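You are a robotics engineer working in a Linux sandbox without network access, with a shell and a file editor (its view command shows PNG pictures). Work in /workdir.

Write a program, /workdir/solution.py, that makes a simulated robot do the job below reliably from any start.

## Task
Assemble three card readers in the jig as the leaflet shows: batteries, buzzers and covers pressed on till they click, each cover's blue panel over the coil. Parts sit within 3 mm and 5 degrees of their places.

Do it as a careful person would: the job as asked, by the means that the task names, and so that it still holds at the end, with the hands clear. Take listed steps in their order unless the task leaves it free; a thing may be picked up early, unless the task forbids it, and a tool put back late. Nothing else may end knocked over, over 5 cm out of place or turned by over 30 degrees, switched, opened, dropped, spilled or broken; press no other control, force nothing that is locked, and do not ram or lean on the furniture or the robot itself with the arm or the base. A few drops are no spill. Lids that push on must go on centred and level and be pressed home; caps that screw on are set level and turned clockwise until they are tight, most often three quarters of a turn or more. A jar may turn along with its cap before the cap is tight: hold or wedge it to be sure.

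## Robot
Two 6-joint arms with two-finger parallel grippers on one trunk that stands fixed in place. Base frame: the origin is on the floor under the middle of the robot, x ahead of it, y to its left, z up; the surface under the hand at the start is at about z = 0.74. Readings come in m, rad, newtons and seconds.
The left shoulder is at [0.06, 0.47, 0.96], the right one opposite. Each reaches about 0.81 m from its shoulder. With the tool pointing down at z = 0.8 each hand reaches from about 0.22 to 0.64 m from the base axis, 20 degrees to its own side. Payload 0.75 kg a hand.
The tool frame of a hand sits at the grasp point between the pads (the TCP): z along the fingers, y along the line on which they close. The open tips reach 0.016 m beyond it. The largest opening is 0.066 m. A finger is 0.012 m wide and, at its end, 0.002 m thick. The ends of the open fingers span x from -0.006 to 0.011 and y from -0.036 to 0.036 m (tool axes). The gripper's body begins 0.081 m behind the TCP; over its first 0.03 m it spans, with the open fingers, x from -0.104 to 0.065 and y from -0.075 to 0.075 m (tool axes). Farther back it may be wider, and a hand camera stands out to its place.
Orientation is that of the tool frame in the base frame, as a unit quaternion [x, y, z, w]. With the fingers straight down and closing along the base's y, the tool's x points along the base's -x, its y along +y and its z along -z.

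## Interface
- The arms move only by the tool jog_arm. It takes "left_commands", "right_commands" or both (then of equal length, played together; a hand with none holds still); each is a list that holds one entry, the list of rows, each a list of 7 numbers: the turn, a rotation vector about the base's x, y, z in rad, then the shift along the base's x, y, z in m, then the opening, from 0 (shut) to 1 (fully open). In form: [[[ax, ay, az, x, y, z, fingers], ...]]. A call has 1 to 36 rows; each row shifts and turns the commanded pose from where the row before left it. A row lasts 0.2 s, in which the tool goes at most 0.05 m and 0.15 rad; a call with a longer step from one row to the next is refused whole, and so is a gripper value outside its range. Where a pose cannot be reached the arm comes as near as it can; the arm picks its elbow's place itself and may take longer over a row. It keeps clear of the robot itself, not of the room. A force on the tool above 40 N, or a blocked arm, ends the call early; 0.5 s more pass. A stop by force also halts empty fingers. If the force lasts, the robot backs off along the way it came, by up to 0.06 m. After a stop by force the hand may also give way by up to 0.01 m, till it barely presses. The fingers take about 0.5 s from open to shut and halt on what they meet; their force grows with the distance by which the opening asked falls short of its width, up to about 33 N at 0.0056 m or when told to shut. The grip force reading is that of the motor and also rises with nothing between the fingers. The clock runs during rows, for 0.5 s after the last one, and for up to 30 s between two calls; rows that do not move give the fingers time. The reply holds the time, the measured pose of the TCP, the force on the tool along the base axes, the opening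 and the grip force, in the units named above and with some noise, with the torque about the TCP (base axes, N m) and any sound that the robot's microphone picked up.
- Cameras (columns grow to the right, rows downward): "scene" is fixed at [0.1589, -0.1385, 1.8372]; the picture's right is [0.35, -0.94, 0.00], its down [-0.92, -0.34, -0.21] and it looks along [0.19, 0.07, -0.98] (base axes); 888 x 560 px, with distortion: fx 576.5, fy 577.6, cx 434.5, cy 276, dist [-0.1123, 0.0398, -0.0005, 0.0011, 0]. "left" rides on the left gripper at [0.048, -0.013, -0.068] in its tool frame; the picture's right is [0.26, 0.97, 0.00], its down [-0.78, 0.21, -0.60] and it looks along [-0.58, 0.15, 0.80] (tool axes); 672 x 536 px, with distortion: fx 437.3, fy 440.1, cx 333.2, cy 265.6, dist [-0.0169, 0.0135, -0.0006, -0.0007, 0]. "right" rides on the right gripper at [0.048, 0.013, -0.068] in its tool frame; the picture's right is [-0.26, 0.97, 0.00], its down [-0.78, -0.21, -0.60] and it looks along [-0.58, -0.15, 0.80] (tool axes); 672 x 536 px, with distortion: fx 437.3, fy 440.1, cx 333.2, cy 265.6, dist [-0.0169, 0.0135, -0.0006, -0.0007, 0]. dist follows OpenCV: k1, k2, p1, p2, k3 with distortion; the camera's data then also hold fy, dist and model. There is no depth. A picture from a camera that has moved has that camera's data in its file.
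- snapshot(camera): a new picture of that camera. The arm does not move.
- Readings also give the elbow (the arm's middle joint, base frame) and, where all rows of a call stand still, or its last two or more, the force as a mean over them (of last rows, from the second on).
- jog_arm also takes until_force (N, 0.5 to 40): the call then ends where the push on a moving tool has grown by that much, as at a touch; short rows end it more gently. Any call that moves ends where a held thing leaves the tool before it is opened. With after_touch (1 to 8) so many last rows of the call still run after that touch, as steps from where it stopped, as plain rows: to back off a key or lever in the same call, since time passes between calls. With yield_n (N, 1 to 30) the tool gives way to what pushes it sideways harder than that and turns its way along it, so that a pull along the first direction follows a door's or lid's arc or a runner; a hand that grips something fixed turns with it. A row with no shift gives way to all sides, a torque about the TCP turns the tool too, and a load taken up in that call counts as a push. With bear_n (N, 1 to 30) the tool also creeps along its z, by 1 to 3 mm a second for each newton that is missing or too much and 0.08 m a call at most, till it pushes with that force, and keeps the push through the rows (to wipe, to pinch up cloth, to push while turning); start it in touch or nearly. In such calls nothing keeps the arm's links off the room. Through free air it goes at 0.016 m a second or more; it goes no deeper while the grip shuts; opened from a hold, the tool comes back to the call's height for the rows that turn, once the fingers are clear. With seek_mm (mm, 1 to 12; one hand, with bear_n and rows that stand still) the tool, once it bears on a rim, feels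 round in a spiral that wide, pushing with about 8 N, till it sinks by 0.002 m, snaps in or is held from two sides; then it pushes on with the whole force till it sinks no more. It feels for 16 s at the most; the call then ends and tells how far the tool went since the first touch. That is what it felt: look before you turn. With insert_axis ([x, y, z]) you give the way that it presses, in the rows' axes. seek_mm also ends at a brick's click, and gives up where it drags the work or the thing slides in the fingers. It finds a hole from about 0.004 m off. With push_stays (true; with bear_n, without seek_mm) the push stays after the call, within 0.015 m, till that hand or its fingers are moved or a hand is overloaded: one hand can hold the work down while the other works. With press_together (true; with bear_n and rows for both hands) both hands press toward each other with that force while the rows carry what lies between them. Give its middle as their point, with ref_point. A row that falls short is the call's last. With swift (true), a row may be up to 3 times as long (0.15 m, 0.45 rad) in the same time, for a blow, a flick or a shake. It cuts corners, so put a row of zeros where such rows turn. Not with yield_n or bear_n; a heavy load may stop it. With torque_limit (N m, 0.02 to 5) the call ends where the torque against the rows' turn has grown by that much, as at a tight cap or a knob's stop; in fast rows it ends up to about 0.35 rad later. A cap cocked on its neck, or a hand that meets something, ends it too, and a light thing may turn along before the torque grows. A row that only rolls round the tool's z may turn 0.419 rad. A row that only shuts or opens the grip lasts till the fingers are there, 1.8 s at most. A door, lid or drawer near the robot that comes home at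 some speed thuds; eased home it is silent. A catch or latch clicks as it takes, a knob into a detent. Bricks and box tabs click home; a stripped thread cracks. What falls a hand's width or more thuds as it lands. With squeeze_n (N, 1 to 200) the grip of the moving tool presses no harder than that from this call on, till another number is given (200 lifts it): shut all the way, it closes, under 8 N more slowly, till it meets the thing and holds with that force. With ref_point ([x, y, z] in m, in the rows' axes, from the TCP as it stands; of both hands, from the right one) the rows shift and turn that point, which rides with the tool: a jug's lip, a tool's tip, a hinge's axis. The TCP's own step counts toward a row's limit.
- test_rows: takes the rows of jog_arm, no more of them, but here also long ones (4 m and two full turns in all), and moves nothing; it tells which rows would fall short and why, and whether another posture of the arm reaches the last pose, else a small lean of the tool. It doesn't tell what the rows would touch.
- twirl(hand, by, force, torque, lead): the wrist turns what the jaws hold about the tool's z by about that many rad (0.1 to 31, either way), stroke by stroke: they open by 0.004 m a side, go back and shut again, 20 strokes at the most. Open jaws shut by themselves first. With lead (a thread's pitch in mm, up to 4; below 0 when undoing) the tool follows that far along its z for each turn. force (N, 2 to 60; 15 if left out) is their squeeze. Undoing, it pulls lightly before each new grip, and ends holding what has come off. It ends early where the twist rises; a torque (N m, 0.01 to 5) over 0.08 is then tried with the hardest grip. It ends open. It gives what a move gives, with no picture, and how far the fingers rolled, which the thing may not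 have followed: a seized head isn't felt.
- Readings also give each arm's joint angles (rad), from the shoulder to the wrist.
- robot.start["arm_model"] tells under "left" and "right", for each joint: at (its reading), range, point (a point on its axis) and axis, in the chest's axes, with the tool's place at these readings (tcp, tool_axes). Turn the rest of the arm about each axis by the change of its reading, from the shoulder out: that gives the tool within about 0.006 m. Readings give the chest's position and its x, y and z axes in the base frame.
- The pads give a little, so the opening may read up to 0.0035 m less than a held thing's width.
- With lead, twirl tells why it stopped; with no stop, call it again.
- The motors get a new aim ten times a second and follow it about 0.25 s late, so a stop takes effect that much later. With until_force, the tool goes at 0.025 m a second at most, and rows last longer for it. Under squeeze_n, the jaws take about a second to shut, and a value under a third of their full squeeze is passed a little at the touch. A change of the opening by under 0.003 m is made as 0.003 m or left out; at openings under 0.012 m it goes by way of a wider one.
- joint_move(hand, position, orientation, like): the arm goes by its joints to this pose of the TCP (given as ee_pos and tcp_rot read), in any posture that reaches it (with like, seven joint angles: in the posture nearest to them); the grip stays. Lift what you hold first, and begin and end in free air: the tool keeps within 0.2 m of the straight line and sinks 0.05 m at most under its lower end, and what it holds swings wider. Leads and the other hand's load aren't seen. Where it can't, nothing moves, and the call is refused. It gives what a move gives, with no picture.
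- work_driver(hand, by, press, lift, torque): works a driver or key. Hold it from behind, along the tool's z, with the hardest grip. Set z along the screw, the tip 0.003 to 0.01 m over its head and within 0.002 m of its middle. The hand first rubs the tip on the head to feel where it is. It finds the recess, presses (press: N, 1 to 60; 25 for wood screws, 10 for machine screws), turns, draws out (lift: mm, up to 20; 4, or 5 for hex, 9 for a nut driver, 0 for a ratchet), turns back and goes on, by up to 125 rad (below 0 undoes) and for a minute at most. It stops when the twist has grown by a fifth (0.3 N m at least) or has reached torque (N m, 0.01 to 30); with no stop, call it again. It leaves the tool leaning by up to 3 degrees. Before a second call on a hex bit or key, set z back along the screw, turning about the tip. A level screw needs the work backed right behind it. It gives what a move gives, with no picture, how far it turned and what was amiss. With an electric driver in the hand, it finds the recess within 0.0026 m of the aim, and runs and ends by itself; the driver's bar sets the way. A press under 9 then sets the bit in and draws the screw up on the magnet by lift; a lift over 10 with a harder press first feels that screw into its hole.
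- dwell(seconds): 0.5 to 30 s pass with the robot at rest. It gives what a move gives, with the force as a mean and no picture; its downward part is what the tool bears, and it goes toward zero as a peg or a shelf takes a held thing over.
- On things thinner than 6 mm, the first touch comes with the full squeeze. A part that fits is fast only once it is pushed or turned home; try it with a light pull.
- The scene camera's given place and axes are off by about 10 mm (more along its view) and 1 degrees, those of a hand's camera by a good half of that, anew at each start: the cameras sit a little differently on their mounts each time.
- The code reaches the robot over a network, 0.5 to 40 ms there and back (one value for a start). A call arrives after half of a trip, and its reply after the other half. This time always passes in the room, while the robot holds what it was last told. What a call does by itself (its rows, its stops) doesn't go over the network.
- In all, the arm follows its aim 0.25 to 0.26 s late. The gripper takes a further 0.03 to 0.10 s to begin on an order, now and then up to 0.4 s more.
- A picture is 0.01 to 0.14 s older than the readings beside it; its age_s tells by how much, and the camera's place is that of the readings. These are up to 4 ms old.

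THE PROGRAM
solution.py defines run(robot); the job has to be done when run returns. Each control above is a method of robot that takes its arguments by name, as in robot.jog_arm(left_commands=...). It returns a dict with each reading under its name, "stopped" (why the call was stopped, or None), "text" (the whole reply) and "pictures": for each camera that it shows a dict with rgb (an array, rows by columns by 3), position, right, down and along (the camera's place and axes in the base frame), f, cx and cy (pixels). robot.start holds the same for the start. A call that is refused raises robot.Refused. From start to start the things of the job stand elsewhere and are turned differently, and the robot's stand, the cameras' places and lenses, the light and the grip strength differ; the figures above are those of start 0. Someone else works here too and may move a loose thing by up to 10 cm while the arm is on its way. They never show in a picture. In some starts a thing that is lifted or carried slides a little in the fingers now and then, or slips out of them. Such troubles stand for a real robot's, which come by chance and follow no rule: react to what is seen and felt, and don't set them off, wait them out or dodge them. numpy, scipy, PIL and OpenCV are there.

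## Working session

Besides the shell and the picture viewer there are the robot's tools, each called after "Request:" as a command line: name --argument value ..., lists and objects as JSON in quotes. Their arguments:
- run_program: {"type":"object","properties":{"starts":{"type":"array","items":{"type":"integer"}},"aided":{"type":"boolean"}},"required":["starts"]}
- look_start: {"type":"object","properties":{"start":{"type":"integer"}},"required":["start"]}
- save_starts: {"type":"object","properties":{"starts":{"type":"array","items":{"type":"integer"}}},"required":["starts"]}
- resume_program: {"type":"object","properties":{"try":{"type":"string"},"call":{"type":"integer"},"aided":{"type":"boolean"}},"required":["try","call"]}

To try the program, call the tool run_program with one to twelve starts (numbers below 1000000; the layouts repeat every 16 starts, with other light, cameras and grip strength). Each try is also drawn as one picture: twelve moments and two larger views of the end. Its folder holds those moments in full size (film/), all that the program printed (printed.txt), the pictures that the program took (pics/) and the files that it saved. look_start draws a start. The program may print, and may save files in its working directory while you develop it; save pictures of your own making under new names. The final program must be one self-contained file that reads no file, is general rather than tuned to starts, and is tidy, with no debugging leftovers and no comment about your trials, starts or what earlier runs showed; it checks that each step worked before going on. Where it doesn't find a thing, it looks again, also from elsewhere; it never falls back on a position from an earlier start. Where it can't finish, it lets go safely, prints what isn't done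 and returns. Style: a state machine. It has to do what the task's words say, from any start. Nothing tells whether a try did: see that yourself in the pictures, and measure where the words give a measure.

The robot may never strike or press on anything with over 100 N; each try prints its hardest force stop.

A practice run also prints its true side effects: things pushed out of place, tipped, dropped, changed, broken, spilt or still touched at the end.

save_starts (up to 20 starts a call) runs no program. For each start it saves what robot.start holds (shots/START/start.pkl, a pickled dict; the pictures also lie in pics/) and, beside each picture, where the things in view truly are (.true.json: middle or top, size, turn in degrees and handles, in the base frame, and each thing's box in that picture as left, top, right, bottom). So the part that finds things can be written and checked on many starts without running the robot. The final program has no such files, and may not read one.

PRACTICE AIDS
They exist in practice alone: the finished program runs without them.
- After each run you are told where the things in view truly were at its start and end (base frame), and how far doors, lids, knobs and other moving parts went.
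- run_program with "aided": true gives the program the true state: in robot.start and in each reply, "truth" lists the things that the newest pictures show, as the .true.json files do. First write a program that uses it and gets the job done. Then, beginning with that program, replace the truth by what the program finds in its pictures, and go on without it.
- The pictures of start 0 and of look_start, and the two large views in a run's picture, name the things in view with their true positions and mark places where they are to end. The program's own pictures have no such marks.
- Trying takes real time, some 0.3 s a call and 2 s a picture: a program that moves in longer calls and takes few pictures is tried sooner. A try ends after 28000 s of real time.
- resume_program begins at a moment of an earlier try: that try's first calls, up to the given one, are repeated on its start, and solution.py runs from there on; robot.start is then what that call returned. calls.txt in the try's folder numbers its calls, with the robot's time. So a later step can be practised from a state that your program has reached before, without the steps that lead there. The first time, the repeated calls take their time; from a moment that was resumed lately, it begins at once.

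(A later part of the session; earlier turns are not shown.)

```bash
cd /workdir; cat src/j_plan.py
```

```text
# ---------------------------------------------------------------- planning

HOVER = 35 * MM
JIG_TO_WALL = 0.238
STAGING_COST, RESCUE_COST, DRAGGING_COST = 6.0, 20.0, 25.0
ROOMY, TIGHT = 1.5 * MM, 0.5 * MM

# Where a part is gripped, in mm: (yaw of the hand, width) pairs, places along it, lowest tip, rolls in degrees.
GRIPS = {
    'chassis': (((90, 54), (270, 54)), (0, -20, 20), 1.4, (0, -5, 5)),
    'board': (((90, 42), (270, 42)), (-3, -7, 2), 0.3, (0,)),
    'battery': (((90, 18), (0, 32)), (0,), 7.0, (0, -10, 10)),
    'buzzer': (((0, 16),), (0,), 7.0, (0,)),
    'cover': (((90, 54), (270, 54)), (0, -20, 20), 6.0, (0, -6, 6, -12, 12)),
}
AWKWARD_GRIPS = {
    'chassis': (((90, 54), (270, 54)), (0, -15, 15, -30, 30, -42, 42), 3.0, (0, -10, 10)),
    'board': (((90, 42), (270, 42), (0, 56), (180, 56)), (-3, -12, -21, 5), 1.2, (0, -10, 10, -20, 20)),
    'battery': (((90, 18), (0, 32)), (0, -4, 4), 7.0, (0, -10, 10)),
    'buzzer': (((0, 16),), (0,), 7.0, (0, -10, 10)),
    'cover': (((90, 54), (270, 54)), (0, -15, 15, -30, 30, -42, 42), 11.0, (0, -10, 10)),
}

# How a part that lay askew may be let go: its slant in degrees, its height in mm, and the cost of that.
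RESTS = dict.fromkeys(SMALL, ((0, 0, 0), (12, 0, 0.5), (24, 0, 2), (90, 0, 12), (102, 0, 12.5), (114, 0, 14),
                              (180, 0, 24)))
RESTS['board'] = (0, 0, 0), (50, 35, 8), (62, 25, 9), (62, 35, 11), (62, 45, 14), (180, 0, 42)
PRESS_POINTS = {'chassis': (0, 10, 11.9), 'board': (0, -4, 4.4), 'battery': (0, 0, 14), 'buzzer': (0, 0, 14),
                'cover': (0, 0, 21)}


def rim_points(outline, z, spacing):
    """Points round a polygon at a height, all in mm, as metres."""
    runs = [np.linspace(a, b, int(norm(b - a) / spacing) + 2)[:-1] for a, b in zip(outline, np.roll(outline, -1, 0))]
    points = np.vstack(runs)
    return np.c_[points, np.full(len(points), z)] * MM


def finger_points(opening):
    half = np.vstack([rim_points(finger_section(opening / MM, back), 16 - back, 3 + back / 4)
                      for back in (0, 2, 4, 7, 10, 14, 19, 25, 32, 40, 50, 62)])
    return np.vstack([half, half * [1, -1, 1]])


BODY_POINTS = np.vstack([rim_points(rect(-30, 65, -75, 75), -81, 10), rim_points(rect(-102, -30, -25, 25), -95, 10),
                         rim_points(rect(-111, 65, -25, 25), -117, 12), rim_points(rect(-45, 65, -75, 75), -125, 15),
                         rim_points(circle(0, 0, 55, 12), -200, 40)])
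HAND_CORNERS = np.vstack([rim_points(rect(-2, 9, -35, 35), 16, 99), BODY_POINTS])
HAND_CORNERS = HAND_CORNERS[ConvexHull(HAND_CORNERS).vertices]


def hull_points(shape):
    outline = rect(shape.low[0], shape.high[0], shape.low[1], shape.high[1]) / MM
    return np.vstack([rim_points(outline, z / MM, 8) for z in (shape.low[2], shape.high[2])])


def view_cost(tools):
    """Leaning hands and grazing views are both worse."""
    lean = np.arccos(np.clip(-tools[..., 2, 2], -1, 1))
    slant = np.arccos(np.clip(0.47 * tools[..., 2, 0] - 0.88 * tools[..., 2, 2], -1, 1))
    return (lean / (35 * DEG)) ** 2 + (np.maximum(slant - 45 * DEG, 0) / (18 * DEG)) ** 2


class Grasp:
    """The tool's pose in a part's frame as the fingers close, and once the part has settled between them."""

    def __init__(self, yaw, pitch, roll, width, along, lowest):
        def placed(rotation):
            pose = frame(rotation=rotation)
            tips = carry(pose, finger_points(width))[:, 2].min()
            place = along * np.abs([np.cos(yaw), np.sin(yaw)])
            return frame(np.r_[place - carry(pose, TIP - 2 * MM * UP)[:2], lowest - tips], rotation)

        self.pose, self.held, self.width = placed(hand_down(yaw, pitch, roll)), placed(hand_down(yaw, pitch)), width
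        self.oddness = (roll / (5 * DEG)) ** 2 + (along / 0.016) ** 2 + 0.3 * (width < 0.02)
        self.cost = view_cost(self.held) + self.oddness


def grasps_of(sides, places, lowest, rolls):
    return [Grasp(yaw * DEG, pitch * DEG, roll * DEG, width * MM, along * MM, lowest * MM)
            for yaw, width in sides for pitch in range(-40, 51, 5) for roll in rolls for along in places]


def tilts_of(kind):
    """Level and slightly tilted poses in which a part can be let go in its seat, each with its cost."""
    tilts = [(0.0, np.eye(4))]
    for turn in np.array([[2, 0, 0], [4, 0, 0], [0, 3, 0], [0, 6, 0]]) * DEG:
        lift = np.abs(turn) @ SHAPES[kind].high[[1, 0, 2]]
        if lift < 2.3 * MM:
            tilts += [(1.5 + 0.8 * (lift / MM) ** 2, frame(lift * UP, spin(way * turn))) for way in (1, -1)]
    return sorted(tilts, key=lambda tilt: tilt[0])


def rests_of(kind, axis):
    """Poses in which a part can be let go on the bench, turned about one of its axes, each with its cost."""
    return [(cost, shifted(SHAPES[kind].resting(spin(angle * DEG * way * axis)), height * MM * UP))
            for angle, height, cost in RESTS.get(kind, [(0, 0, 0)]) for way in ((1, -1) if angle % 180 else (1,))]


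def tumbles_of(kind, axis):
    """The turns after which a part offers the same width to fingers that close along one of its axes."""
    turns = np.outer([0, 0.5, 1, 1.5], axis) if kind in SMALL else np.outer([0, 1], np.cross(axis, UP))
    return [SHAPES[kind].turned(spin(np.pi * turn)) for turn in turns]


def lookouts_of(arm):
    """Poses high over the near half of the bench."""
    poses = [frame([x, y * arm.side, z], hand_down(yaw * DEG, pitch * DEG))
             for x in (0.22, 0.29, 0.36, 0.43) for y in np.arange(0.06, 0.6, 0.1)
             for z, pitch in ((1.0, -24), (0.95, -12), (0.95, 0), (0.95, 12)) for yaw in (-60, 0, 60)]
    return [pose for pose in poses if arm.reaches(pose, -0.1) and carry(pose, BODY_POINTS)[:, 0].max() < 0.55]


class Move:
    """Takes a part to a seat or, with none, to a spot on the bench; with no grasp, by dragging it.

    `rest` is the part's pose on the spot, `lie` its pose in the seat as it is let go."""

    def __init__(self, cost, arm, part, grasp=None, turn=None, seat=None, spot=None, rest=np.eye(4)):
        self.cost, self.arm, self.part, self.grasp, self.turn = cost, arm, part, grasp, turn
        self.seat, self.spot, self.rest, self.lie = seat, spot, rest, None

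    @property
    def tool(self):
        return self.part.pose @ self.turn @ self.grasp.pose


class Planner:
    """Weighs the ways to grip, carry and set down a part. A cost is infinite where a way is barred."""

    def __init__(self, world):
        self.world = world
        self.grasps = {kind: grasps_of(*grips) for kind, grips in GRIPS.items()}
        self.turns = {kind: np.array([frame(rotation=rot_z(2 * np.pi * k / count)) for k in range(count)])
                      for kind, count in SYMMETRY.items()}
        self.tilts = {kind: tilts_of(kind) for kind in GRIPS}
        self.fingers, self.setbacks = {}, []
        self.lookouts = [(arm, pose) for arm in world.arms for pose in lookouts_of(arm)]

    def room(self, points):
        """How far each point is from the robot's platform, the bases of its arms and the wall behind the bench."""
        x, y, z = np.moveaxis(points, -1, 0)
        platform = np.maximum(x - 0.18, z - 0.835)
        bases = np.maximum(np.hypot(x - 0.06, np.abs(y) - 0.47) - 0.13, z - 1)
        wall = JIG_TO_WALL - carry(inv(levelled(self.world.jig.pose)), points)[..., 1]
        return np.minimum(np.minimum(platform, bases), wall)

    def gap(self, points, skip=()):
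        """The least distance of some points from the known things, up to 2 cm."""
        gap, low, high = 0.02, points.min(0), points.max(0)
        for thing in self.world.things:
            if thing not in skip and not isinstance(thing.parent, Arm):
                pose = thing.pose
                middle = carry(pose, thing.shape.middle)
                margin = 0.006 + min(thing.doubt, 0.03) if thing.kind == 'leaflet' else 0
                if norm(middle - np.clip(middle, low, high)) < thing.shape.radius + 0.02 + margin:
                    gap = min(gap, thing.shape.distance(carry(inv(pose), points), 0.02 + margin) - margin)
        return gap

    def finger_gap(self, tool, opening, skip=()):
        key = round(opening / MM)
        if key not in self.fingers:
            self.fingers[key] = finger_points(key * MM)
        return self.gap(carry(tool, self.fingers[key]), skip)

    def body_gap(self, tool, skip=()):
        points = carry(tool, BODY_POINTS)
        return min(self.gap(points, skip), points[:, 2].min() - TABLE_Z)

    def opening(self, tool, width, skip, margin=ROOMY):
        """The widest useful opening at which the hand fits round a part on the bench, or None."""
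        if self.body_gap(tool, skip) < 6 * MM or self.room(carry(tool, HAND_CORNERS)).min() < 8 * MM:
            return None
        for spare in (12, 8, 5):
            opening = min(width + spare * MM, WIDEST)
            gap = self.finger_gap(tool, opening, skip)
            if gap > ROOMY:
                break
        return opening if gap > margin else None

    def grip_opening(self, tool, width, part, margin=ROOMY):
        """The same for a hand that is to come straight down round a part, which may lie askew."""
        tips = carry(tool, TIP + np.outer([-1, 1], [0, width / 2 + 6 * MM, 0]))
        fits = tips[:, 2].min() > TABLE_Z - 2 * MM and abs(tool[2, 1]) < np.sin(25 * DEG)
        return self.opening(tool, width, [part], margin) if fits else None

    def fits_seat(self, tool, width, skip, margin=0.4 * MM):
        return self.body_gap(tool, skip) > 3.6 * MM + margin and all(
            self.finger_gap(tool, width + spare, skip) > margin for spare in (0, 4 * MM))

    def release_opening(self, arm, width):
        """How far the fingers can open from the part that they hold."""
        openings = [min(width + spare * MM, WIDEST) for spare in (12, 8, 6)]
        return next((opening for opening in openings if self.finger_gap(arm.pose, opening) > MM), width + 4 * MM)

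    def strain(self, arm, tools):
        """How near the arm is to its limits, or to where it had trouble; infinite where it cannot work."""
        joints, above = arm.solve(tools), tools.copy()
        above[..., 2, 3] += HOVER
        room = self.room(HAND_CORNERS @ tools[..., :3, :3].swapaxes(-1, -2) + tools[..., None, :3, 3]).min(-1)
        _, shoulder, elbow, _, pitch, roll = np.moveaxis(joints, -1, 0)
        excess = [3 * (shoulder - 1.1), 0.9 - elbow, 3 * (0.65 - elbow), elbow - 2.35, 0.6 - pitch, pitch - 1.9,
                  np.abs(roll) - 2.6, 20 * (0.035 - room)]
        strain = ((np.maximum(excess, 0) / 0.25) ** 2).sum(0)
        for pose in [pose for hand, pose in self.setbacks if hand is arm]:
            turned = 3 - (tools[..., :3, :3] * pose[:3, :3]).sum((-1, -2))
            strain = strain + 1.5 * np.exp(-(norm(tools[..., :2, 3] - pose[:2, 3]) / 0.04) ** 2 - turned / 0.07)
        return np.where(arm.reaches(tools) & arm.reaches(above) & (room > 0.012), strain, np.inf)

    def options(self, arm, kind, pose, held, fits):
        """For each grasp the cost and the best of the part's like turns, with the part at this pose."""
        grasps, turns = self.grasps[kind], self.turns[kind]
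        tools = pose @ turns[:, None] @ np.array([grasp.held if held else grasp.pose for grasp in grasps])
        strains = self.strain(arm, tools)
        costs, best = np.full(len(grasps), np.inf), np.zeros(len(grasps), int)
        for g in np.flatnonzero(np.isfinite(strains).any(0)):
            for t in np.argsort(strains[:, g]):
                if np.isfinite(strains[t, g]) and fits(tools[t, g], grasps[g].width):
                    costs[g], best[g] = strains[t, g], t
                    break
        return costs, best

    def spots(self, part):
        """Poses for a part on the bench as [place, yaw], how cramped each is, and where small parts are in the way."""
        world = self.world
        free = world.bare.astype(np.uint8)
        movable = [thing for thing in world.things if thing.loose and thing.kind in ('battery', 'buzzer')] + [part]
        for thing in sorted(world.things, key=lambda thing: thing not in movable):
            covered = fill_shape(np.zeros_like(free), thing.shape, thing.pose,
                                 lambda points: (points[:, :2] - AREA_LOW) / MAP_CELL)
            if thing not in movable:
                free[covered > 0] = 0
            elif thing.pose[2, 3] < TABLE_Z + 2 * MM:
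                free[cv2.dilate(covered, np.ones((5, 5), np.uint8)) > 0] = 1
        room = cv2.distanceTransform(np.pad(free, 1), cv2.DIST_L2, 5)[1:-1, 1:-1] * MAP_CELL
        half = part.shape.high[:2]
        places = world.cells[::2, ::2][room[::2, ::2] > half[0] + 0.01]
        poses = np.array([frame([0, 0, TABLE_Z], rot_z(yaw)) for yaw in np.arange(24) * 15 * DEG])
        poses = np.repeat(poses[None], len(places), 0)
        poses[..., :2, 3] = places[:, None]
        outline = rim_points(rect(*np.outer(half / MM, [-1, 1]).ravel()), 0, 12)
        points = poses[..., None, :2, 3] + outline[:, :2] @ poses[..., :2, :2].swapaxes(-1, -2)
        cells = np.clip(np.round((points - AREA_LOW) / MAP_CELL).astype(int), 0, np.array(room.shape[::-1]) - 1)
        room, blocked = room[cells[..., 1], cells[..., 0]].min(-1), {}
        for thing in movable:
            if thing is not part:
                local = ((thing.middle[:2] - poses[..., :2, 3])[..., None, :] @ poses[..., :2, :2])[..., 0, :]
                gap = norm(np.maximum(np.abs(local) - half, 0)) - norm(thing.shape.high[:2])
                blocked[thing] = gap < 0.008
                room = np.where(blocked[thing], room, np.minimum(room, gap + 0.006))
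        return poses, np.where(room > 0.011, (np.maximum(0.028 - room, 0) / 0.012) ** 2, np.inf), blocked

    def via_spots(self, kind, poses, usable, ends):
        """The cheapest grasp between each spot and one end of a journey: its cost, arm and number."""
        grasps, count = self.grasps[kind], SYMMETRY[kind]
        best = np.full(usable.shape + (3,), np.inf)
        for a, (arm, costs) in enumerate(zip(self.world.arms, ends)):
            near = usable & (norm(poses[..., :3, 3] - arm.kinematics.shoulder) < 0.8)
            leans = {}
            for g in np.argsort(costs)[:np.isfinite(costs).sum()]:
                leans.setdefault(tuple(np.round(grasps[g].held[:3, :3].ravel(), 3)), g)
            for g in leans.values():
                cost = np.full(usable.shape, np.inf)
                cost[near] = costs[g] + self.strain(arm, poses[near] @ grasps[g].held)
                cost = np.tile(cost.reshape(len(cost), count, -1).min(1), count)
                better = cost < best[..., 0]
                best[better] = np.c_[cost[better], np.tile([a, g], (better.sum(), 1))]
        return best

    def picks(self, part):
        return [self.options(arm, part.kind, part.pose, False,
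                             lambda *hand: not part.tumbled and self.grip_opening(*hand, part))
                for arm in self.world.arms]

    def drops(self, seat, parts):
        """For each arm and each grasp the cost of putting a part into a seat."""
        own = np.array([grasp.cost for grasp in self.grasps[seat.kind]])
        costs = np.full((len(self.world.arms), len(own)), np.inf)
        for cost, tilt in self.tilts[seat.kind]:
            if costs.min() > 2 * cost:
                costs = np.minimum(costs, [cost + own + self.options(
                    arm, seat.kind, seat.pose @ tilt, True, lambda *hand: self.fits_seat(*hand, parts))[0]
                    for arm in self.world.arms])
        return costs

    def next_move(self, parts, seats):
        """The cheapest way to bring one of these parts to one of these seats, or nearer to it."""
        kind, arms = parts[0].kind, self.world.arms
        grasps, turns = self.grasps[kind], self.turns[kind]
        picks = {part: self.picks(part) for part in parts}
        drops = {seat: self.drops(seat, parts) for seat in seats}
        moves = []
        for part in parts:
            for seat in seats:
                for arm, (costs, best), drop in zip(arms, picks[part], drops[seat]):
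                    totals = costs + drop + 2 * part.failures
                    g = np.argmin(totals)
                    moves.append(Move(totals[g], arm, part, grasps[g], turns[best[g]], seat))
        if min(move.cost for move in moves) > STAGING_COST:
            for part in parts:
                moves += self.to_bench(part, picks[part], np.min(list(drops.values()), 0))
        if min(move.cost for move in moves) == np.inf:
            for part in parts:
                moves += self.to_bench(part, picks[part], liking=self.liking_for_the_middle)
        if min(move.cost for move in moves) > DRAGGING_COST:
            for part in parts:
                if np.min([costs for costs, _ in picks[part]]) > STAGING_COST or not part.level:
                    moves += self.rescues(part) + (self.drags(part) if part.level else [])
        move = min(moves, key=lambda move: move.cost)
        return move if np.isfinite(move.cost) else None

    def liking_for_the_middle(self, part, places):
        distances = norm(places - [0.33, 0])
        return np.where(distances < norm(part.middle[:2] - [0.33, 0]) - 0.05, 10 * distances, np.inf)

    def to_bench(self, part, picks, drops=None, liking=None):
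        """A move to a spot from which one of `drops` follows, or to one that is liked; a list of one move or none.

        If a small part lies on the best spot, the move is the one that puts that part aside."""
        kind, arms, grasps = part.kind, self.world.arms, self.grasps[part.kind]
        poses, total, blocked = self.spots(part)
        total += sum(blocked.values()) * (1e3 if liking else STAGING_COST) + STAGING_COST + 2 * part.failures
        if liking:
            total += liking(part, poses[..., :2, 3])
        if not (total < 1e3).any():
            return []
        own = np.array([grasp.cost for grasp in grasps])
        legs = [self.via_spots(kind, poses, total < 1e3, [costs + 0.6 * own for costs, _ in picks])]
        if drops is not None:
            legs.append(self.via_spots(kind, poses, np.isfinite(legs[0][..., 0]), drops))
        total += sum(leg[..., 0] for leg in legs)
        for index in zip(*np.unravel_index(np.argsort(total, axis=None)[:600], total.shape)):
            if total[index] > 1e3:
                break
            spot, blockers = poses[index], [thing for thing, mask in blocked.items() if mask[index]]
            hands = [leg[index][1:].astype(int) for leg in legs]
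            if any(self.best_tool(arms[a], kind, spot, grasps[g].held,
                                  lambda tool: self.opening(tool, grasps[g].width, [part] + blockers)) is None
                   for a, g in hands):
                continue
            if not blockers:
                a, g = hands[0]
                return [Move(total[index], arms[a], part, grasps[g], self.turns[kind][picks[a][1][g]], spot=spot)]
            moves = self.to_bench(blockers[0], self.picks(blockers[0]), liking=lambda thing, places: np.where(
                norm(places - spot[:2, 3]) > 0.13, 8 * norm(places - thing.middle[:2]), np.inf))
            for move in moves:
                move.cost = total[index]
            return moves
        return []

    def awkward_picks(self, arm, part, grasps):
        """The best way to grip a part that lies anyhow for each slant of the hand on it: cost, grasp and turn."""
        tumbles = np.stack([tumbles_of(part.kind, grasp.held[:3, 1]) for grasp in grasps], 1)
        turns = self.turns[part.kind][:, None, None] @ tumbles
        tools = part.pose @ turns @ np.array([grasp.pose for grasp in grasps])
        costs = self.strain(arm, tools) + view_cost(tools) + [0.3 * grasp.oddness for grasp in grasps]
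        costs += (np.maximum(np.abs(tools[..., 2, 1]) - np.sin(13 * DEG), 0) / 0.08) ** 2
        picks = {}
        for t, q, g in zip(*np.unravel_index(np.argsort(costs, axis=None)[:(costs < 30).sum()], costs.shape)):
            slant, grasp = (q, *np.round(grasps[g].held[:3, :3].ravel(), 3)), grasps[g]
            if slant not in picks and self.grip_opening(tools[t, q, g], grasp.width, part, TIGHT):
                tight = self.grip_opening(tools[t, q, g], grasp.width, part) is None
                picks[slant] = costs[t, q, g] + 3 * tight, grasp, turns[t, q, g]
        return picks.values()

    def rescues(self, part):
        """A move that lays an awkward part on open bench, upright or nearer to it; a list of one move or none."""
        poses, cramped, blocked = self.spots(part)
        cramped += 1e3 * sum(blocked.values()) + 5 * norm(poses[..., :2, 3] - [0.35, 0]) + 2 * part.failures
        some = RANDOM.permutation(np.flatnonzero(cramped < 1e3))[:1500]
        poses, cramped = poses.reshape(-1, 4, 4)[some], cramped.ravel()[some]
        grasps = grasps_of(*AWKWARD_GRIPS[part.kind])
        ways = [(cost + more + view_cost(rest @ turn @ grasp.held), arm, grasp, turn, rest)
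                for arm in self.world.arms for cost, grasp, turn in self.awkward_picks(arm, part, grasps)
                for more, rest in rests_of(part.kind, (turn @ grasp.held)[:3, 1])]
        moves, least = [], 60.0
        for cost, arm, grasp, turn, rest in sorted(ways, key=lambda way: way[0]):
            if cost < least:
                tools = poses @ rest @ turn @ grasp.held
                costs = cost + cramped + self.strain(arm, tools) + (1 + poses[:, 0, :3] @ rest[:3, 2])
                for k in np.argsort(costs)[:min((costs < least).sum(), 20)]:
                    if self.opening(shifted(tools[k], -5 * MM * UP), grasp.width, [part]):
                        least = costs[k]
                        moves = [Move(RESCUE_COST + least, arm, part, grasp, turn, spot=poses[k], rest=rest)]
                        break
        return moves

    def drags(self, part):
        """A move that drags a part over the bench to where it is easier to grip; a list of one move or none."""
        poses, total, blocked = self.spots(part)
        shifts = (poses[..., :3, 3] - part.pose[:3, 3]) * [1, 1, 0]
        usable = (poses[..., :3, 0] @ part.pose[:3, 0] > np.cos(8 * DEG)) & (np.abs(norm(shifts) - 0.065) < 0.035)
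        own = np.array([grasp.cost for grasp in self.grasps[part.kind]])
        total += self.via_spots(part.kind, poses, usable, [own, own])[..., 0] + 20 * norm(shifts)
        total[~usable | (sum(blocked.values()) > 0)] = np.inf
        hull = carry(part.pose, hull_points(part.shape))
        tools = [self.press_tool(arm, part)[0] for arm in self.world.arms]
        for index in zip(*np.unravel_index(np.argsort(total, axis=None)[:np.isfinite(total).sum()], total.shape)):
            way = np.linspace(0, shifts[index], 5)[1:]
            if self.gap(np.vstack(hull + way[:, None]), [part]) < min(5 * MM, self.gap(hull, [part])):
                continue
            for arm, tool in zip(self.world.arms, tools):
                if tool is not None and all(np.isfinite(self.strain(arm, shifted(tool, shift)))
                                            and self.body_gap(shifted(tool, shift)) > 6 * MM for shift in way):
                    return [Move(DRAGGING_COST + total[index], arm, part, spot=poses[index])]
        return []

    def best_tool(self, arm, kind, pose, hold, fits):
        """The tool's best pose, among a part's like turns, for the part at a pose with the tool at `hold` in it."""
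        tools = pose @ self.turns[kind] @ hold
        strains = self.strain(arm, tools) + 0.02 * norm(arm.solve(tools) - arm.joints) + 20 * tools[:, 2, 1] ** 2
        return next((tools[k] for k in np.argsort(strains) if np.isfinite(strains[k]) and fits(tools[k])), None)

    def seat_tool(self, arm, seat, hold, width, skip=()):
        """The tool's pose that brings a part to its seat, a little tilted if need be."""
        best, least = None, np.inf
        for cost, tilt in self.tilts[seat.kind]:
            tool = None if cost > least else self.best_tool(arm, seat.kind, seat.pose @ tilt, hold,
                                                            lambda tool: self.fits_seat(tool, width, skip, -0.4 * MM))
            if tool is not None and cost + self.strain(arm, tool) < least:
                best, least = tool, cost + self.strain(arm, tool)
        return best

    def spot_for(self, arm, width, rest):
        """A spot on the bench where an arm can put down what it holds."""
        part = arm.held
        poses, costs, blocked = self.spots(part)
        tools = poses @ rest @ inv(part.value)
        costs += self.strain(arm, tools) + 5 * norm(poses[..., :2, 3] - part.middle[:2]) + 1e3 * sum(blocked.values())
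        for index in zip(*np.unravel_index(np.argsort(costs, axis=None)[:600], costs.shape)):
            if costs[index] < 1e3 and self.opening(tools[index], width, [part]):
                return poses[index]
        return None

    def press_tool(self, arm, part):
        """The tool's pose with the shut fingertips on a part, leaning along the arm, and the point that touches."""
        top = carry(part.pose, np.array(PRESS_POINTS[part.kind]) * MM)
        way, tips = top - arm.kinematics.shoulder, rim_points(rect(-1.5, 8.5, -1.6, 1.6), 16, 1)
        options = []
        for pitch in np.arange(0, 61, 5) * DEG:
            for twist in np.arange(-150, 151, 30) * DEG:
                rotation = hand_down(np.arctan2(way[1], way[0]), pitch) @ rot_z(twist)
                heights = tips @ rotation[2]
                point = tips[heights < heights.min() + 0.3 * MM].mean(0)
                tool = frame(top - rotation @ point, rotation)
                cost = 2 * self.strain(arm, tool) + (pitch / (25 * DEG)) ** 2 + 0.3 * abs(twist - arm.joints[5])
                options.append((cost, tool, point))
        for cost, tool, point in sorted(options, key=lambda option: option[0]):
            if np.isfinite(cost) and self.body_gap(tool) > 8 * MM and self.finger_gap(tool, 0, [part]) > 2 * MM:
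                return tool, point
        return None, None

    def arm_for(self, part):
        """The arm that reaches the top of a part with the least strain, or None."""
        tools = {arm: self.press_tool(arm, part)[0] for arm in self.world.arms}
        arms = [arm for arm, tool in tools.items() if tool is not None]
        return min(arms, key=lambda arm: self.strain(arm, tools[arm]), default=None)

    def lookout(self, arms, weights):
        """One of these arms and a pose, not used before, from which the most shows of the map's weighted cells."""
        world, windows = self.world, {}
        rays = np.dstack([*np.meshgrid(np.arange(-20, 21) / 25, np.arange(-16, 17) / 25), np.ones((33, 41))])
        for arm in arms:
            owners = first_hits([(fingers_shape(WIDEST), inv(arm.camera.value))], rays.reshape(-1, 3))[3]
            window = (owners.reshape(33, 41) < 0) & (np.abs(rays) < [0.75, 0.59, 2]).all(-1)
            windows[arm] = cv2.erode(window.astype(np.uint8), np.ones((3, 3), np.uint8))
        weights = (weights * world.within(*world.bench()))[::4, ::4]
        points = np.dstack([world.cells[::4, ::4], np.full(weights.shape, TABLE_Z)])

        def gain(arm, pose):
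            camera = pose @ arm.camera.value
            seen = carry(inv(camera), points)
            cells = np.clip(np.round(25 * seen[..., :2] / np.maximum(seen[..., 2:], 0.01)) + [20, 16], 0, [40, 32])
            shown = windows[arm][cells[..., 1].astype(int), cells[..., 0].astype(int)]
            return (weights * shown * world.clarity(camera[:3, 3], 4)).sum() * (0.6 if arm.parked else 1)

        gains = [gain(arm, pose) if arm in arms else -1 for arm, pose in self.lookouts]
        return self.lookouts.pop(int(np.argmax(gains)))

    def route(self, arm, goal):
        """Joint angles through which an arm reaches a pose, well clear of everything."""
        load = carry(arm.held.value, hull_points(arm.held.shape)) if arm.held else np.zeros((0, 3))
        hand = np.vstack([BODY_POINTS, finger_points(max(arm.width, arm.grip * WIDEST))[::3], load])

        def clearance(joints):
            points = carry(arm.tool(joints), hand)
            return min(self.gap(points), points[:, 2].min() - TABLE_Z - 0.02, self.room(points).min() - 0.005)

        def drawn_in(pose, height, back):
            inward = unit(np.r_[arm.kinematics.shoulder[:2] - pose[:2, 3], 0])
            return shifted(pose, back * inward + max(height - pose[2, 3], 0) * UP)

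        start, end = arm.pose, arm.solve(goal)
        needed, routes = min(0.016, clearance(arm.joints), clearance(end)) - 0.002, []
        for rise, back in ((None, 0), (0, 0), (0.025, 0), (0.05, 0.02), (0.07, 0.08), (0.1, 0.16)):
            height = min(max(start[2, 3], goal[2, 3]), 0.85) + (rise or 0)
            vias = [] if rise is None else [drawn_in(pose, height, back) for pose in (start, goal)]
            knots = [arm.joints] + [np.clip(arm.solve(via), JOINT_LOW, JOINT_HIGH) for via in vias] + [end]
            path = np.vstack([np.linspace(a, b, int(np.abs(b - a).max() / 0.06) + 3) for a, b in zip(knots, knots[1:])])
            routes.append((min(map(clearance, path)), knots[1:]))
            if routes[-1][0] >= needed:
                break
        return max(routes, key=lambda route: route[0])[1]
```

```bash
cd /workdir; cat src/h_arm.py; cat dev/u8.py dev/u9.py dev/c4.py dev/rp.py
```

```text
# -------------------------------------------------------------------- arms

WIDEST = 0.066
TIP = np.array([3.5, 0, 16]) * MM

# A sinking arm draws in more finely than it reaches out, so it comes down at this slant from beyond its goal.
SLANT = 0.1

# Per joint: N m/rad; then in rad the reading less the aim in a forward turn, the play that friction leaves from there
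# to a backward turn, without load and what the arm's weight adds, and how far the readings may be off.
STIFFNESS = np.array([43.0, 265.0, 227.0, 10.0, 37.0, 10.0])
LAG = np.array([-2.5, 5.5, 0, -2.5, -4.5, -2]) * 1e-3
PLAY = np.array([4.5, 1.5, 15, 4.5, 6.5, 3.5]) * 1e-3
PLAY_BY_WEIGHT = np.array([0, 36, 0, 0, 0, 0]) * 1e-3
OFFSET_SPREAD = np.array([25, 10, 12, 60, 25, 25]) * 1e-3
MOUNT_SPREAD = spread_of(3, 0.2)
OFFSET_DRIFT = np.array([0.4, 0.4, 0.6, 0.8, 0.8, 0.8]) * 1e-3

# The joints whose torque shows how much of their play is open: the torque in a forward turn, and rad per N m.
FELT = [1, 2, 4]
FORWARD_TORQUE = np.array([-0.3, -0.8, -0.2])
TORQUE_BY_WEIGHT = np.array([-1.2, 0, 0])
GIVE = np.array([7.5, 8.8, 17]) * 1e-3

NUDGES = np.stack(np.meshgrid(*[np.arange(-14, 15) * 0.5 * MM] * 3), -1).reshape(-1, 3)
NUDGES = NUDGES[NUDGES[:, 2] < -0.7 * MM]


def weight_share(joints):
    """How much of its greatest torque the arm's weight puts on the shoulder."""
    return max(0.2, 0.62 * np.sin(joints[1] + UPPER_BEND) + 0.38 * np.sin(joints[1] + joints[2]))


def play_at(joints):
    return PLAY + PLAY_BY_WEIGHT * weight_share(joints)


def aim_for(joints, change):
    """The aim that brings the joints to rest here, against weight and friction, when they come by this change."""
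    return joints - LAG - play_at(joints) * np.clip(0.5 - change / 0.0016, 0, 1)


class Trouble(Exception):
    """A step did not work out."""


class Arm:
    """One arm with its camera. Its value in the belief is what the true joint angles differ from the readings."""

    def __init__(self, robot, name, belief):
        self.robot, self.name, self.belief = robot, name, belief
        self.side = 1 if name == 'left' else -1
        start = robot.start
        self.kinematics = Kinematics(np.add(start['arm_model'][name]['point'][1], start['chest position']))
        self.value, self.mount = np.zeros(6), Body(belief, frame(self.kinematics.shoulder), MOUNT_SPREAD)
        self.forget_errors()
        self.read(start)
        view = View(start['pictures'][name])
        self.camera = Body(belief, view.given, spread_of((5, 5, 10), 0.5), self)
        self.aim, self.sent, self.slack, self.grip, self.still = self.joints, self.joints, PLAY / 2, 1.0, 2
        self.held, self.hold_picture, self.clicked, self.miss = None, None, False, np.zeros(3)
        self.bench_colour, self.calibrated, self.parked, self.in_step = first_bench_colour(view), False, False, False

    def forget_errors(self):
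        self.value = np.zeros(6)
        self.belief.reset(self, OFFSET_SPREAD)
        self.mount.put(frame(self.kinematics.shoulder), MOUNT_SPREAD)

    def read(self, reply):
        """Takes the joints from a reply, sharpened by its finer reading of the tool's pose, and their torques."""
        self.width, self.squeeze = reply[f'{self.name}_gripper_width'], reply[f'{self.name}_grip_force']
        joints = np.array(reply[f'{self.name}_joint angles'])[JOINT_SLOTS] * JOINT_SIGNS[self.name]
        told = frame(reply[f'{self.name}_ee_pos'], Rotation.from_quat(reply[f'{self.name}_tcp_rot']).as_matrix())
        weights = np.repeat([6.0, 0.5], 3)
        rates = self.kinematics.jacobian(joints) * weights[:, None]
        error = pose_error(self.kinematics.tool(joints), told) * weights
        self.joints = joints + np.linalg.solve(rates.T @ rates + np.eye(6), rates.T @ error)
        rates, force = self.kinematics.jacobian(joints), reply[f'{self.name}_force']
        self.load = norm(force)
        torque = reply[f'{self.name}_torque'] - np.linalg.lstsq(rates[3:, 3:].T, rates[:3, 3:].T @ force, 0.05)[0]
        self.torques = (rates.T @ np.r_[force, torque])[FELT] - FORWARD_TORQUE - TORQUE_BY_WEIGHT * weight_share(joints)

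    @property
    def borne(self):
        """The force with which something holds the sinking tool up."""
        wrist = self.kinematics.links(self.joints)[1][3]
        return -self.torques[0] / norm((wrist - self.kinematics.shoulder)[:2])

    @property
    def outward(self):
        return rot_z(self.joints[0])[:, 0]

    @property
    def misplacement(self):
        return self.mount.value @ frame(-self.kinematics.shoulder)

    def tool(self, joints):
        return self.misplacement @ self.kinematics.tool(joints + self.value)

    def solve(self, poses):
        return self.kinematics.solve(inv(self.misplacement) @ poses) - self.value

    @property
    def pose(self):
        return self.tool(self.joints)

    def jacobian(self, point):
        return self.kinematics.jacobian(self.joints + self.value, point)

    def links(self, pose):
        rates = self.jacobian(pose[:3, 3])
        return [(self, np.vstack([pose[:3, :3].T @ rates[:3], pose[:3, :3].T @ rates[3:]]))] + self.mount.links(pose)

    def reaches(self, poses, slack=0.0):
        joints = self.solve(poses)
        return ((joints > JOINT_LOW - slack) & (joints < JOINT_HIGH + slack)).all(-1)

    def error(self, goal, point):
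        """The shift of a point that rides with the tool, and the turn, that are left to a pose of the tool."""
        return pose_error(self.pose @ frame(point), goal @ frame(point))

    def order(self, control, **arguments):
        """Calls the robot, and notes how far each aim must go forward before its joint follows."""
        before = self.joints
        try:
            reply = control(**arguments)
        except self.robot.Refused as refusal:
            self.in_step = False
            raise Trouble(f'the {self.name} arm refused a move: {refusal}')
        self.read(reply)
        self.clicked |= 'snap' in str(reply.get('heard'))
        moved, play = self.joints - before, play_at(self.joints)
        reckoned = np.clip(self.slack + moved - (self.aim - self.sent), 0, play)
        self.slack, self.sent = np.where(np.abs(moved) > 0.0008 + play / 10, play * (moved < 0), reckoned), self.aim
        self.slack[FELT] += np.where(np.abs(moved[FELT]) > 0.006, 0.2, 0.6) * (GIVE * self.torques - self.slack[FELT])
        self.slack = np.clip(self.slack, 0, play)
        self.belief.loosen(self, OFFSET_DRIFT * min(1.0, norm(moved)) ** 0.5)
        if reply['stopped'] or 'out of reach' in reply['text']:
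            self.in_step = False
            raise Trouble(f'the {self.name} arm was stopped: {reply["stopped"] or "out of reach"}')

    def jog(self, rows, rest=0):
        """Plays rows of turn and shift, then waits `rest` rows."""
        self.still, rows = rest + (0 if rows else self.still), rows + [np.zeros(6)] * rest
        for first in range(0, len(rows), 36):
            commands = [[[*map(float, row), self.grip] for row in rows[first:first + 36]]]
            self.order(self.robot.jog_arm, **{f'{self.name}_commands': commands})

    def sync(self):
        """Makes the robot's commanded pose known again, in free air."""
        self.aim, self.still = aim_for(np.clip(self.joints, JOINT_LOW, JOINT_HIGH), np.zeros(6)), 0
        pose = self.kinematics.tool(self.aim)
        self.order(self.robot.joint_move, hand=self.name, position=pose[:3, 3].tolist(),
                   orientation=Rotation.from_matrix(pose[:3, :3]).as_quat().tolist(),
                   like=np.insert(self.aim * JOINT_SIGNS[self.name], 2, 0).tolist())
        self.in_step = True

    def send(self, aims, rest=0, stride=0.04):
        """Moves the aim through these joint angles."""
        rows = []
        for aim in aims:
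            aim = np.clip(aim, AIM_LOW, AIM_HIGH)
            whole = pose_error(self.kinematics.tool(self.aim), self.kinematics.tool(aim))
            count = int(max(norm(whole[:3]) / stride, norm(whole[3:]) / 0.13, np.abs(aim - self.aim).max() / 0.12)) + 1
            while True:
                poses = [self.kinematics.tool(joints) for joints in np.linspace(self.aim, aim, count + 1)]
                steps = np.array([np.roll(pose_error(a, b), 3) for a, b in zip(poses, poses[1:])])
                if norm(steps[:, :3]).max() < 0.145 and norm(steps[:, 3:]).max() < 0.047:
                    break
                count += 1 + count // 8
            rows, self.aim = rows + list(steps), aim
        self.jog(rows, rest)

    def follow(self, path, rest=1, stride=0.04):
        """Goes through a list of joint angles."""
        changes = np.diff([self.joints, *path], axis=0)
        self.send([aim_for(joints, change) for joints, change in zip(path, changes)], rest, stride)

    def line(self, goal, rest=1):
        """Goes straight to a pose close by, to within some millimetres."""
        start, error = self.pose, pose_error(self.pose, goal)
        shares = np.linspace(0, 1, int(norm(error[:3]) / 0.012) + 2)[1:]
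        poses = [frame(start[:3, 3] + k * error[:3], spin(k * error[3:]) @ start[:3, :3]) for k in shares]
        self.follow(list(self.solve(np.array(poses))), rest, stride=0.02)

    def slide(self, shift):
        """Shifts the aim without a turn, which the robot follows more finely than any other move."""
        self.aim = self.kinematics.solve(shifted(self.kinematics.tool(self.aim), shift))
        self.jog([np.r_[0, 0, 0, shift]])

    def nudge(self, error, point, room):
        """Makes the one small downward slide that undoes most of an error, given the joints that friction holds.

        The tool may sink by `room`. Shoulder and elbow are kept ready to go on, for taking up play turns the hand."""
        changes = NUDGES @ np.linalg.inv(self.kinematics.jacobian(self.aim))[:, :3].T
        turns = np.clip(0, changes - self.slack, changes - self.slack + play_at(self.joints))
        moves, slack = turns @ self.jacobian(carry(self.pose, point)).T, self.slack - changes + turns
        misses = (error * [1, 1, 1, 0.5, 0.5, 0.5] - moves) * [1, 1, 0.45, 0.02, 0.02, 0.05]
        costs = np.c_[misses, np.maximum(-moves[:, 2] - room, 0), slack[:, 1:3] * [0.06, 0.035], 0.04 * changes]
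        barred = ((self.aim + changes < AIM_LOW) | (self.aim + changes > AIM_HIGH)).any(1)
        if barred.all():
            raise Trouble(f'the {self.name} arm cannot sink any further')
        self.slide(NUDGES[np.argmin(norm(costs) + barred)])

    def lower(self, goal, point, stride, meet=0.0, way=UP):
        """Sinks in small steps to a pose, or till the tool rests on something. Returns the height left.

        It steers a point that rides with the tool onto the line `way` over the pose, to meet it at that height."""
        stalls, error = 0, self.error(goal, point)
        for _ in range(30):
            height = -error[2]
            if height < 0.8 * MM:
                break
            drop = np.clip(height / 2, np.clip(height, 1.2 * MM, 2 * MM), stride)
            error[:2] += (height - drop) * way[:2]
            outward = error[:3] @ self.outward
            wanted = np.clip(outward + SLANT * max(height - drop - meet, 0), -0.45 * drop, 0.3 * drop)
            error[:3] += (wanted - outward) * self.outward
            error *= not stalls
            error[2] = -drop
            self.nudge(error, point, min(height, 1.5 * stride) + 0.4 * MM)
            error = self.error(goal, point)
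            stalls = stalls + 1 if height + error[2] < 0.3 * drop and self.borne > 1.5 else 0
            if stalls >= 2 or self.borne > 5:
                self.slide(np.clip(self.borne - 1, 1.2, 6) * MM * UP)
                break
        return -error[2]

    def line_up(self, goal, point, tolerance, lead=4 * MM):
        """Comes down to `lead` over a pose in free air, on course to bring a point of the tool this close to it.

        It starts anew from above when it is off course, or when the elbow has too much play open to steer.
        The arm misses its start much alike each time that it comes to one place, so that is made up for."""
        way = UP + SLANT * self.outward
        for attempt in range(5):
            error, allowed = self.error(goal, point), tolerance * (1 + attempt / 5)
            height = -error[2]
            astray = abs(error[:3] @ self.outward + SLANT * height) > allowed + 0.14 * max(height, 0)
            astray |= attempt == 0 and self.slack[2] > 0.009
            if astray or norm(error[3:] * [0.025, 0.025, 0.055]) > allowed or not MM < height < lead + 18 * MM:
                start = shifted(goal, (lead + 4 * MM) * way)
                self.line(shifted(start, self.miss + 11 * MM * way), rest=0)
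                self.line(shifted(start, self.miss))
                self.miss = np.clip(self.miss + 0.6 * self.error(start, point)[:3], -4 * MM, 6 * MM)
            elif height < lead + MM and norm(error[:2]) < allowed + 1.5 * MM:
                break
            if self.lower(shifted(goal, min(lead, -self.error(goal, point)[2] - MM) * way), point, 5 * MM) > 1.5 * MM:
                break

    def lean(self, joints, point, force):
        """Pushes with a point of the tool, which rests on something at these joint angles.

        The shoulder works against its friction; the other joints are left where theirs holds them best."""
        torque = self.kinematics.jacobian(joints + self.value, carry(self.pose, point))[:3].T @ force
        self.send([aim_for(joints, np.eye(6)[1] * torque * 0.002) + torque / STIFFNESS], rest=1, stride=0.006)

    def push_home(self, point, forces):
        """Pushes down harder and harder till a snap is heard, and then eases off.

        A small part tips under a push that drifts, so each drift is met with a force the other way."""
        joints, start, aside = self.joints, carry(self.pose, point), np.zeros(3)
        for force in forces:
            self.lean(joints, point, aside - force * UP)
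            drift = carry(self.pose, point) - start
            if self.clicked or self.load > 33 or norm(drift) > 5 * MM:
                break
            aside[:2] = np.clip(aside[:2] - 0.6 * drift[:2] / MM, -3, 3)
        self.lean(joints, point, np.zeros(3))

    def open(self, width):
        grip = float(np.clip(width / WIDEST, 0, 1))
        if grip != self.grip:
            self.grip = grip
            self.jog([], rest=1)
        for _ in range(2):
            if grip > 0 and abs(self.width - grip * WIDEST) > 2.5 * MM:
                self.jog([], rest=2)
exec(open('/workdir/dev/rp.py').read())
# why a kind is not found near a place: u8 kind x y RUN:n...
kind=sys.argv[1]; P=np.array([float(sys.argv[2]),float(sys.argv[3]),0.747]); ims=[]
_fs=fit_shape
for a in sys.argv[4:]:
    r,n=a.split(':'); S=Run(r).sight(int(n)); w=S.world
    for t in list(w.things):
        if t.kind==kind and norm(t.middle-P)<0.03: w.forget(t)
    S.review(); px=S.view.pixels(carry(inv(S.view.pose),P)).round().astype(int)
    rel=S.features-S.arm.bench_colour
    print(a,'bench',np.round(S.arm.bench_colour,2),'at',px,np.round(np.median(rel[px[1]-6:px[1]+7,px[0]-6:px[0]+7].reshape(-1,3),0),2),{k:round(float(v[px[1]-6:px[1]+7,px[0]-6:px[0]+7].mean()),2) for k,v in S.view.chances.items() if v[px[1]-6:px[1]+7,px[0]-6:px[0]+7].mean()>0.05})
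    def fit_shape(view,shape,others,exp,prior):
        f=_fs(view,shape,others,exp,prior)
        if f and norm((view.pose@exp)[:2,3]-P[:2])<0.04: print('    fit',np.round((view.pose@f.pose)[:3,3]*1e3),'t%.0f q%.2f n%d s%.0f m%.2f'%(tilt_of(view.pose@f.pose)/DEG,f.quality,f.count,f.surprise,f.merit),np.round(colour_check(view,shape,others,f.pose),2))
        return f
    print('   ->',S.discover_fallen(kind)); fit_shape=_fs
    names=list(COLOURS); pal=np.array([PAINTS[k] for k in names],float); pal[names.index('black')]=(255,0,255)
    C=np.stack([S.view.chances[k] for k in names],-1)@pal; ims+=[S.view.rgb[:,:,::-1].copy(),C[:,:,::-1].astype(np.uint8)]
grid(ims,4,'z9.png',w=420)
exec(open('/workdir/dev/rp.py').read())
kind=sys.argv[1]; P=np.array([float(sys.argv[2]),float(sys.argv[3]),0.74]); ims=[]
for a in sys.argv[4:]:
    r,n=a.split(':'); S=Run(r).sight(int(n)); w=S.world
    for t in list(w.things):
        if t.kind==kind and norm(t.middle-P)<0.03: w.forget(t)
    S.review(); t=Thing(w.belief,kind,frame(P),spread_of((3,3,0.3),(0.2,0.2,3))); f=S.fit(t)
    o=Outline(S.view,[(t.shape,f.pose)]+S.scene(t),0); px=S.view.pixels(carry(f.pose,o.points)); fo,no,wt=o.match(S.view,f.pose,3)
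    ok=(np.abs(((fo-px)*no).sum(1))<np.maximum(1.2,0.3e-3*437/f.pose[2,3])); c=px.mean(0).round().astype(int); h=int(np.ptp(px,axis=0).max()*0.8); Z=400/(2*h)
    im=cv2.warpAffine((255*(S.view.rgb[:,:,::-1]/255.)**0.6).astype(np.uint8),np.array([[Z,0,-Z*(c[0]-h)],[0,Z,-Z*(c[1]-h)]]),(400,400),flags=cv2.INTER_CUBIC)
    for p,k,ww,ch in zip(px,ok,wt,o.change): cv2.circle(im,tuple(np.round((p-c+h)*Z).astype(int).tolist()),2 if norm(ch)>30 else 1,(0,255,0) if k and ww>0.1 else (0,0,255) if ww<=0.1 else (255,0,0),-1)
    cv2.putText(im,'%s q%.2f'%(n,f.quality),(5,20),0,0.6,(255,255,255),1); ims.append(im)
grid(ims,4,'z9.png',w=400)
# detection rate on survey pictures against the truth
exec(open('/workdir/dev/rp.py').read())
from multiprocessing import Pool
import collections
def one(d):
    name=os.path.basename(d); R=Run(name); out=[]
    for n in [n for n in R.snaps if R.by[n]['state']=='survey'][1:7]:
        S=R.sight(n); w=S.world; S.review(); T=[t for t in R.by[n]['reply'].get('truth',[]) if KIND.get(t['name']) in ORDER]
        for t in list(w.things):
            if t.loose: w.things.remove(t); w.belief.forget(t)
        w.lost=[]; un=S.unhidden([]); t0=time.process_time(); S.discover(); t0=time.process_time()-t0; used=set()
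        for t in T:
            k=KIND[t['name']]; c=np.array(t['centre']); near=[th for th in w.things if th.kind==k and norm(th.middle[:2]-c[:2])<0.03]; used|=set(near)
            r=SHAPES[k].radius*0.7; p=carry(inv(S.view.pose),c+np.array([[r,0,0],[-r,0,0],[0,r,0],[0,-r,0],[0,0,0]])); px=S.view.pixels(p)
            if S.view.inside(px,3).all() and un[px[:,1].astype(int),px[:,0].astype(int)].all() and norm(p[4])<0.46: out.append((k,bool(near),name[4:],n))
        out+=[('false '+th.kind,True,name[4:],n) for th in w.things if th.loose and th not in used]+[('cpu',t0,0,0)]
    return out
ds=[d for p in('019','020','021') for d in sorted(glob.glob(f'/workdir/runs/{p}_*'))]
with Pool(2) as P: res=sum(P.map(one,ds,1),[])
D=collections.defaultdict(list)
for r in res: D[r[0]].append(r)
for k,v in sorted(D.items()): print(k,len(v),'%.2f'%np.mean([r[1] for r in v]),' '.join('%s:%d'%(r[2][5:],r[3]) for r in v if r[1] is False or k.startswith('false'))[:200])
exec(open('/workdir/dev/tools.py').read())
import io
_G=globals()
def mmdeg(e): return np.asarray(e)*([1e3]*3+[1/DEG]*3)
_CELLS=np.dstack(np.meshgrid(*(np.arange(a,b,MAP_CELL) for a,b in zip(AREA_LOW,AREA_HIGH))))
class _U(pickle.Unpickler):
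    def persistent_load(s,p):
        k,v=p
        return {'cls':lambda:_G[v],'shape':lambda:SHAPES[v],'robot':lambda:None,'planner':lambda:None,'cells':lambda:_CELLS,'unseen':lambda:np.ones(_CELLS.shape[:2])}[k]()
class Run:
    def __init__(s,name):
        s.dir=glob.glob(f'/workdir/runs/{name}')[0]; d=pickle.load(open(s.dir+'/log.pkl','rb')); s.log=d['log']; s.start=d['start']; s.end=d['end']
        s.by={e['n']:e for e in s.log}; s.snaps=[e['n'] for e in s.log if e['kind']=='snapshot']
        s.files=sorted([f for f in glob.glob(s.dir+'/pics/*.png') if int(os.path.basename(f).split('_')[0])>0],key=lambda f:int(os.path.basename(f).split('_')[0]))[-len(s.snaps):]
    def job(s,n):
        j=_U(io.BytesIO(s.by[n]['dump'] if n else s.end)).load(); j.world.__dict__.setdefault('lost',[]); j.world.__dict__.setdefault('oriented',True)
        for t in j.world.things: t.__dict__.setdefault('fallen',False)
        return j
    def pic(s,n):
        e=s.by[n]; h=e['args']['camera']; p=dict(e['reply']['pictures'][h]); p['rgb']=cv2.imread(s.files[s.snaps.index(n)])[:,:,::-1].copy(); return h,p
    def sight(s,n):
        j=s.job(n); h,p=s.pic(n); w=j.world; arm=w.arms[h=='right']; S=Sight(w,arm,p); S.job=j; return S
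def overlay(S,things=None,f=1,poses=None,crop=None,flip=False):
    items=[]
    for k,th in enumerate(things or S.world.things):
        if S.shows(th):
            P=S.in_camera(th.pose) if poses is None else poses[k]
            o=Outline(S.view,[(th.shape,P)]+S.scene(th),0); px=S.view.pixels(carry(P,o.points))
            if len(px)==0: continue
            fo,no,w=o.match(S.view,P,3); ok=(np.abs(((fo-px)*no).sum(1))<1.2)&(w>0.1)
            items+=[(px[ok],(0,255,0)),(px[~ok],(0,0,255))]
    return draw(S.view,items,f,crop,flip)
def truth_at(R,n):
    for k in range(n,0,-1):
        t=R.by[k]['reply'].get('truth')
        if t: return t
    return R.start.get('truth',[])
def errs(j,T):
    out=[]
    for th in j.world.things:
        tt=[t for t in T if KIND.get(t['name'])==th.kind]
        if not tt or isinstance(th.parent,Arm): continue
        d=[norm(np.array(t['centre'][:2])-th.pose[:2,3]) for t in tt]; t=tt[np.argmin(d)]
        if min(d)>0.03: continue
        sd=np.sqrt(np.diag(th.belief.doubt(th.links(frame(th.pose[:3,3])))))
        out.append('%s %+.0f,%+.0f,%+.1f (%.1f,%.1f)'%(th.kind[:4],*(th.pose[:2,3]-t['centre'][:2])*1e3,(th.pose[2,3]-t['foot_top_z'][0])*1e3,sd[0]*1e3,sd[1]*1e3))
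    return out
def readq(r,h):
    K=KS[h]; joints=np.array(r[f'{h}_joint angles'])[JOINT_SLOTS]*JOINT_SIGNS[h]; told=toolpose(r,h); w=np.repeat([6.0,0.5],3)
    J=K.jacobian(joints)*w[:,None]; e=pose_error(K.tool(joints),told)*w
    return joints+np.linalg.solve(J.T@J+np.eye(6),J.T@e)
def motions(R):
    cmd={}; last={}; out=[]
    for e in R.log:
        a=e['args']
        if e['kind']=='joint_move':
            h=a['hand']; cmd[h]=frame(a['position'],Rotation.from_quat(a['orientation']).as_matrix()); last[h]=(KS[h].solve(cmd[h]),readq(e['reply'],h))
        elif e['kind']=='jog_arm':
            h='left' if 'left_commands' in a else 'right'; rows=np.array(a[h+'_commands'][0]); path=[]
            if h not in cmd: continue
            for r in rows: cmd[h]=frame(cmd[h][:3,3]+r[3:6],spin(r[:3])@cmd[h][:3,:3]); path.append(KS[h].solve(cmd[h]))
            q=readq(e['reply'],h); out.append(dict(n=e['n'],h=h,state=e['state'],rows=len(rows),path=np.array(path),aim=path[-1],q=q,aim0=last[h][0],q0=last[h][1],t=e['reply']['t'],grip=rows[-1,6])); last[h]=(path[-1],q)
    return out
```

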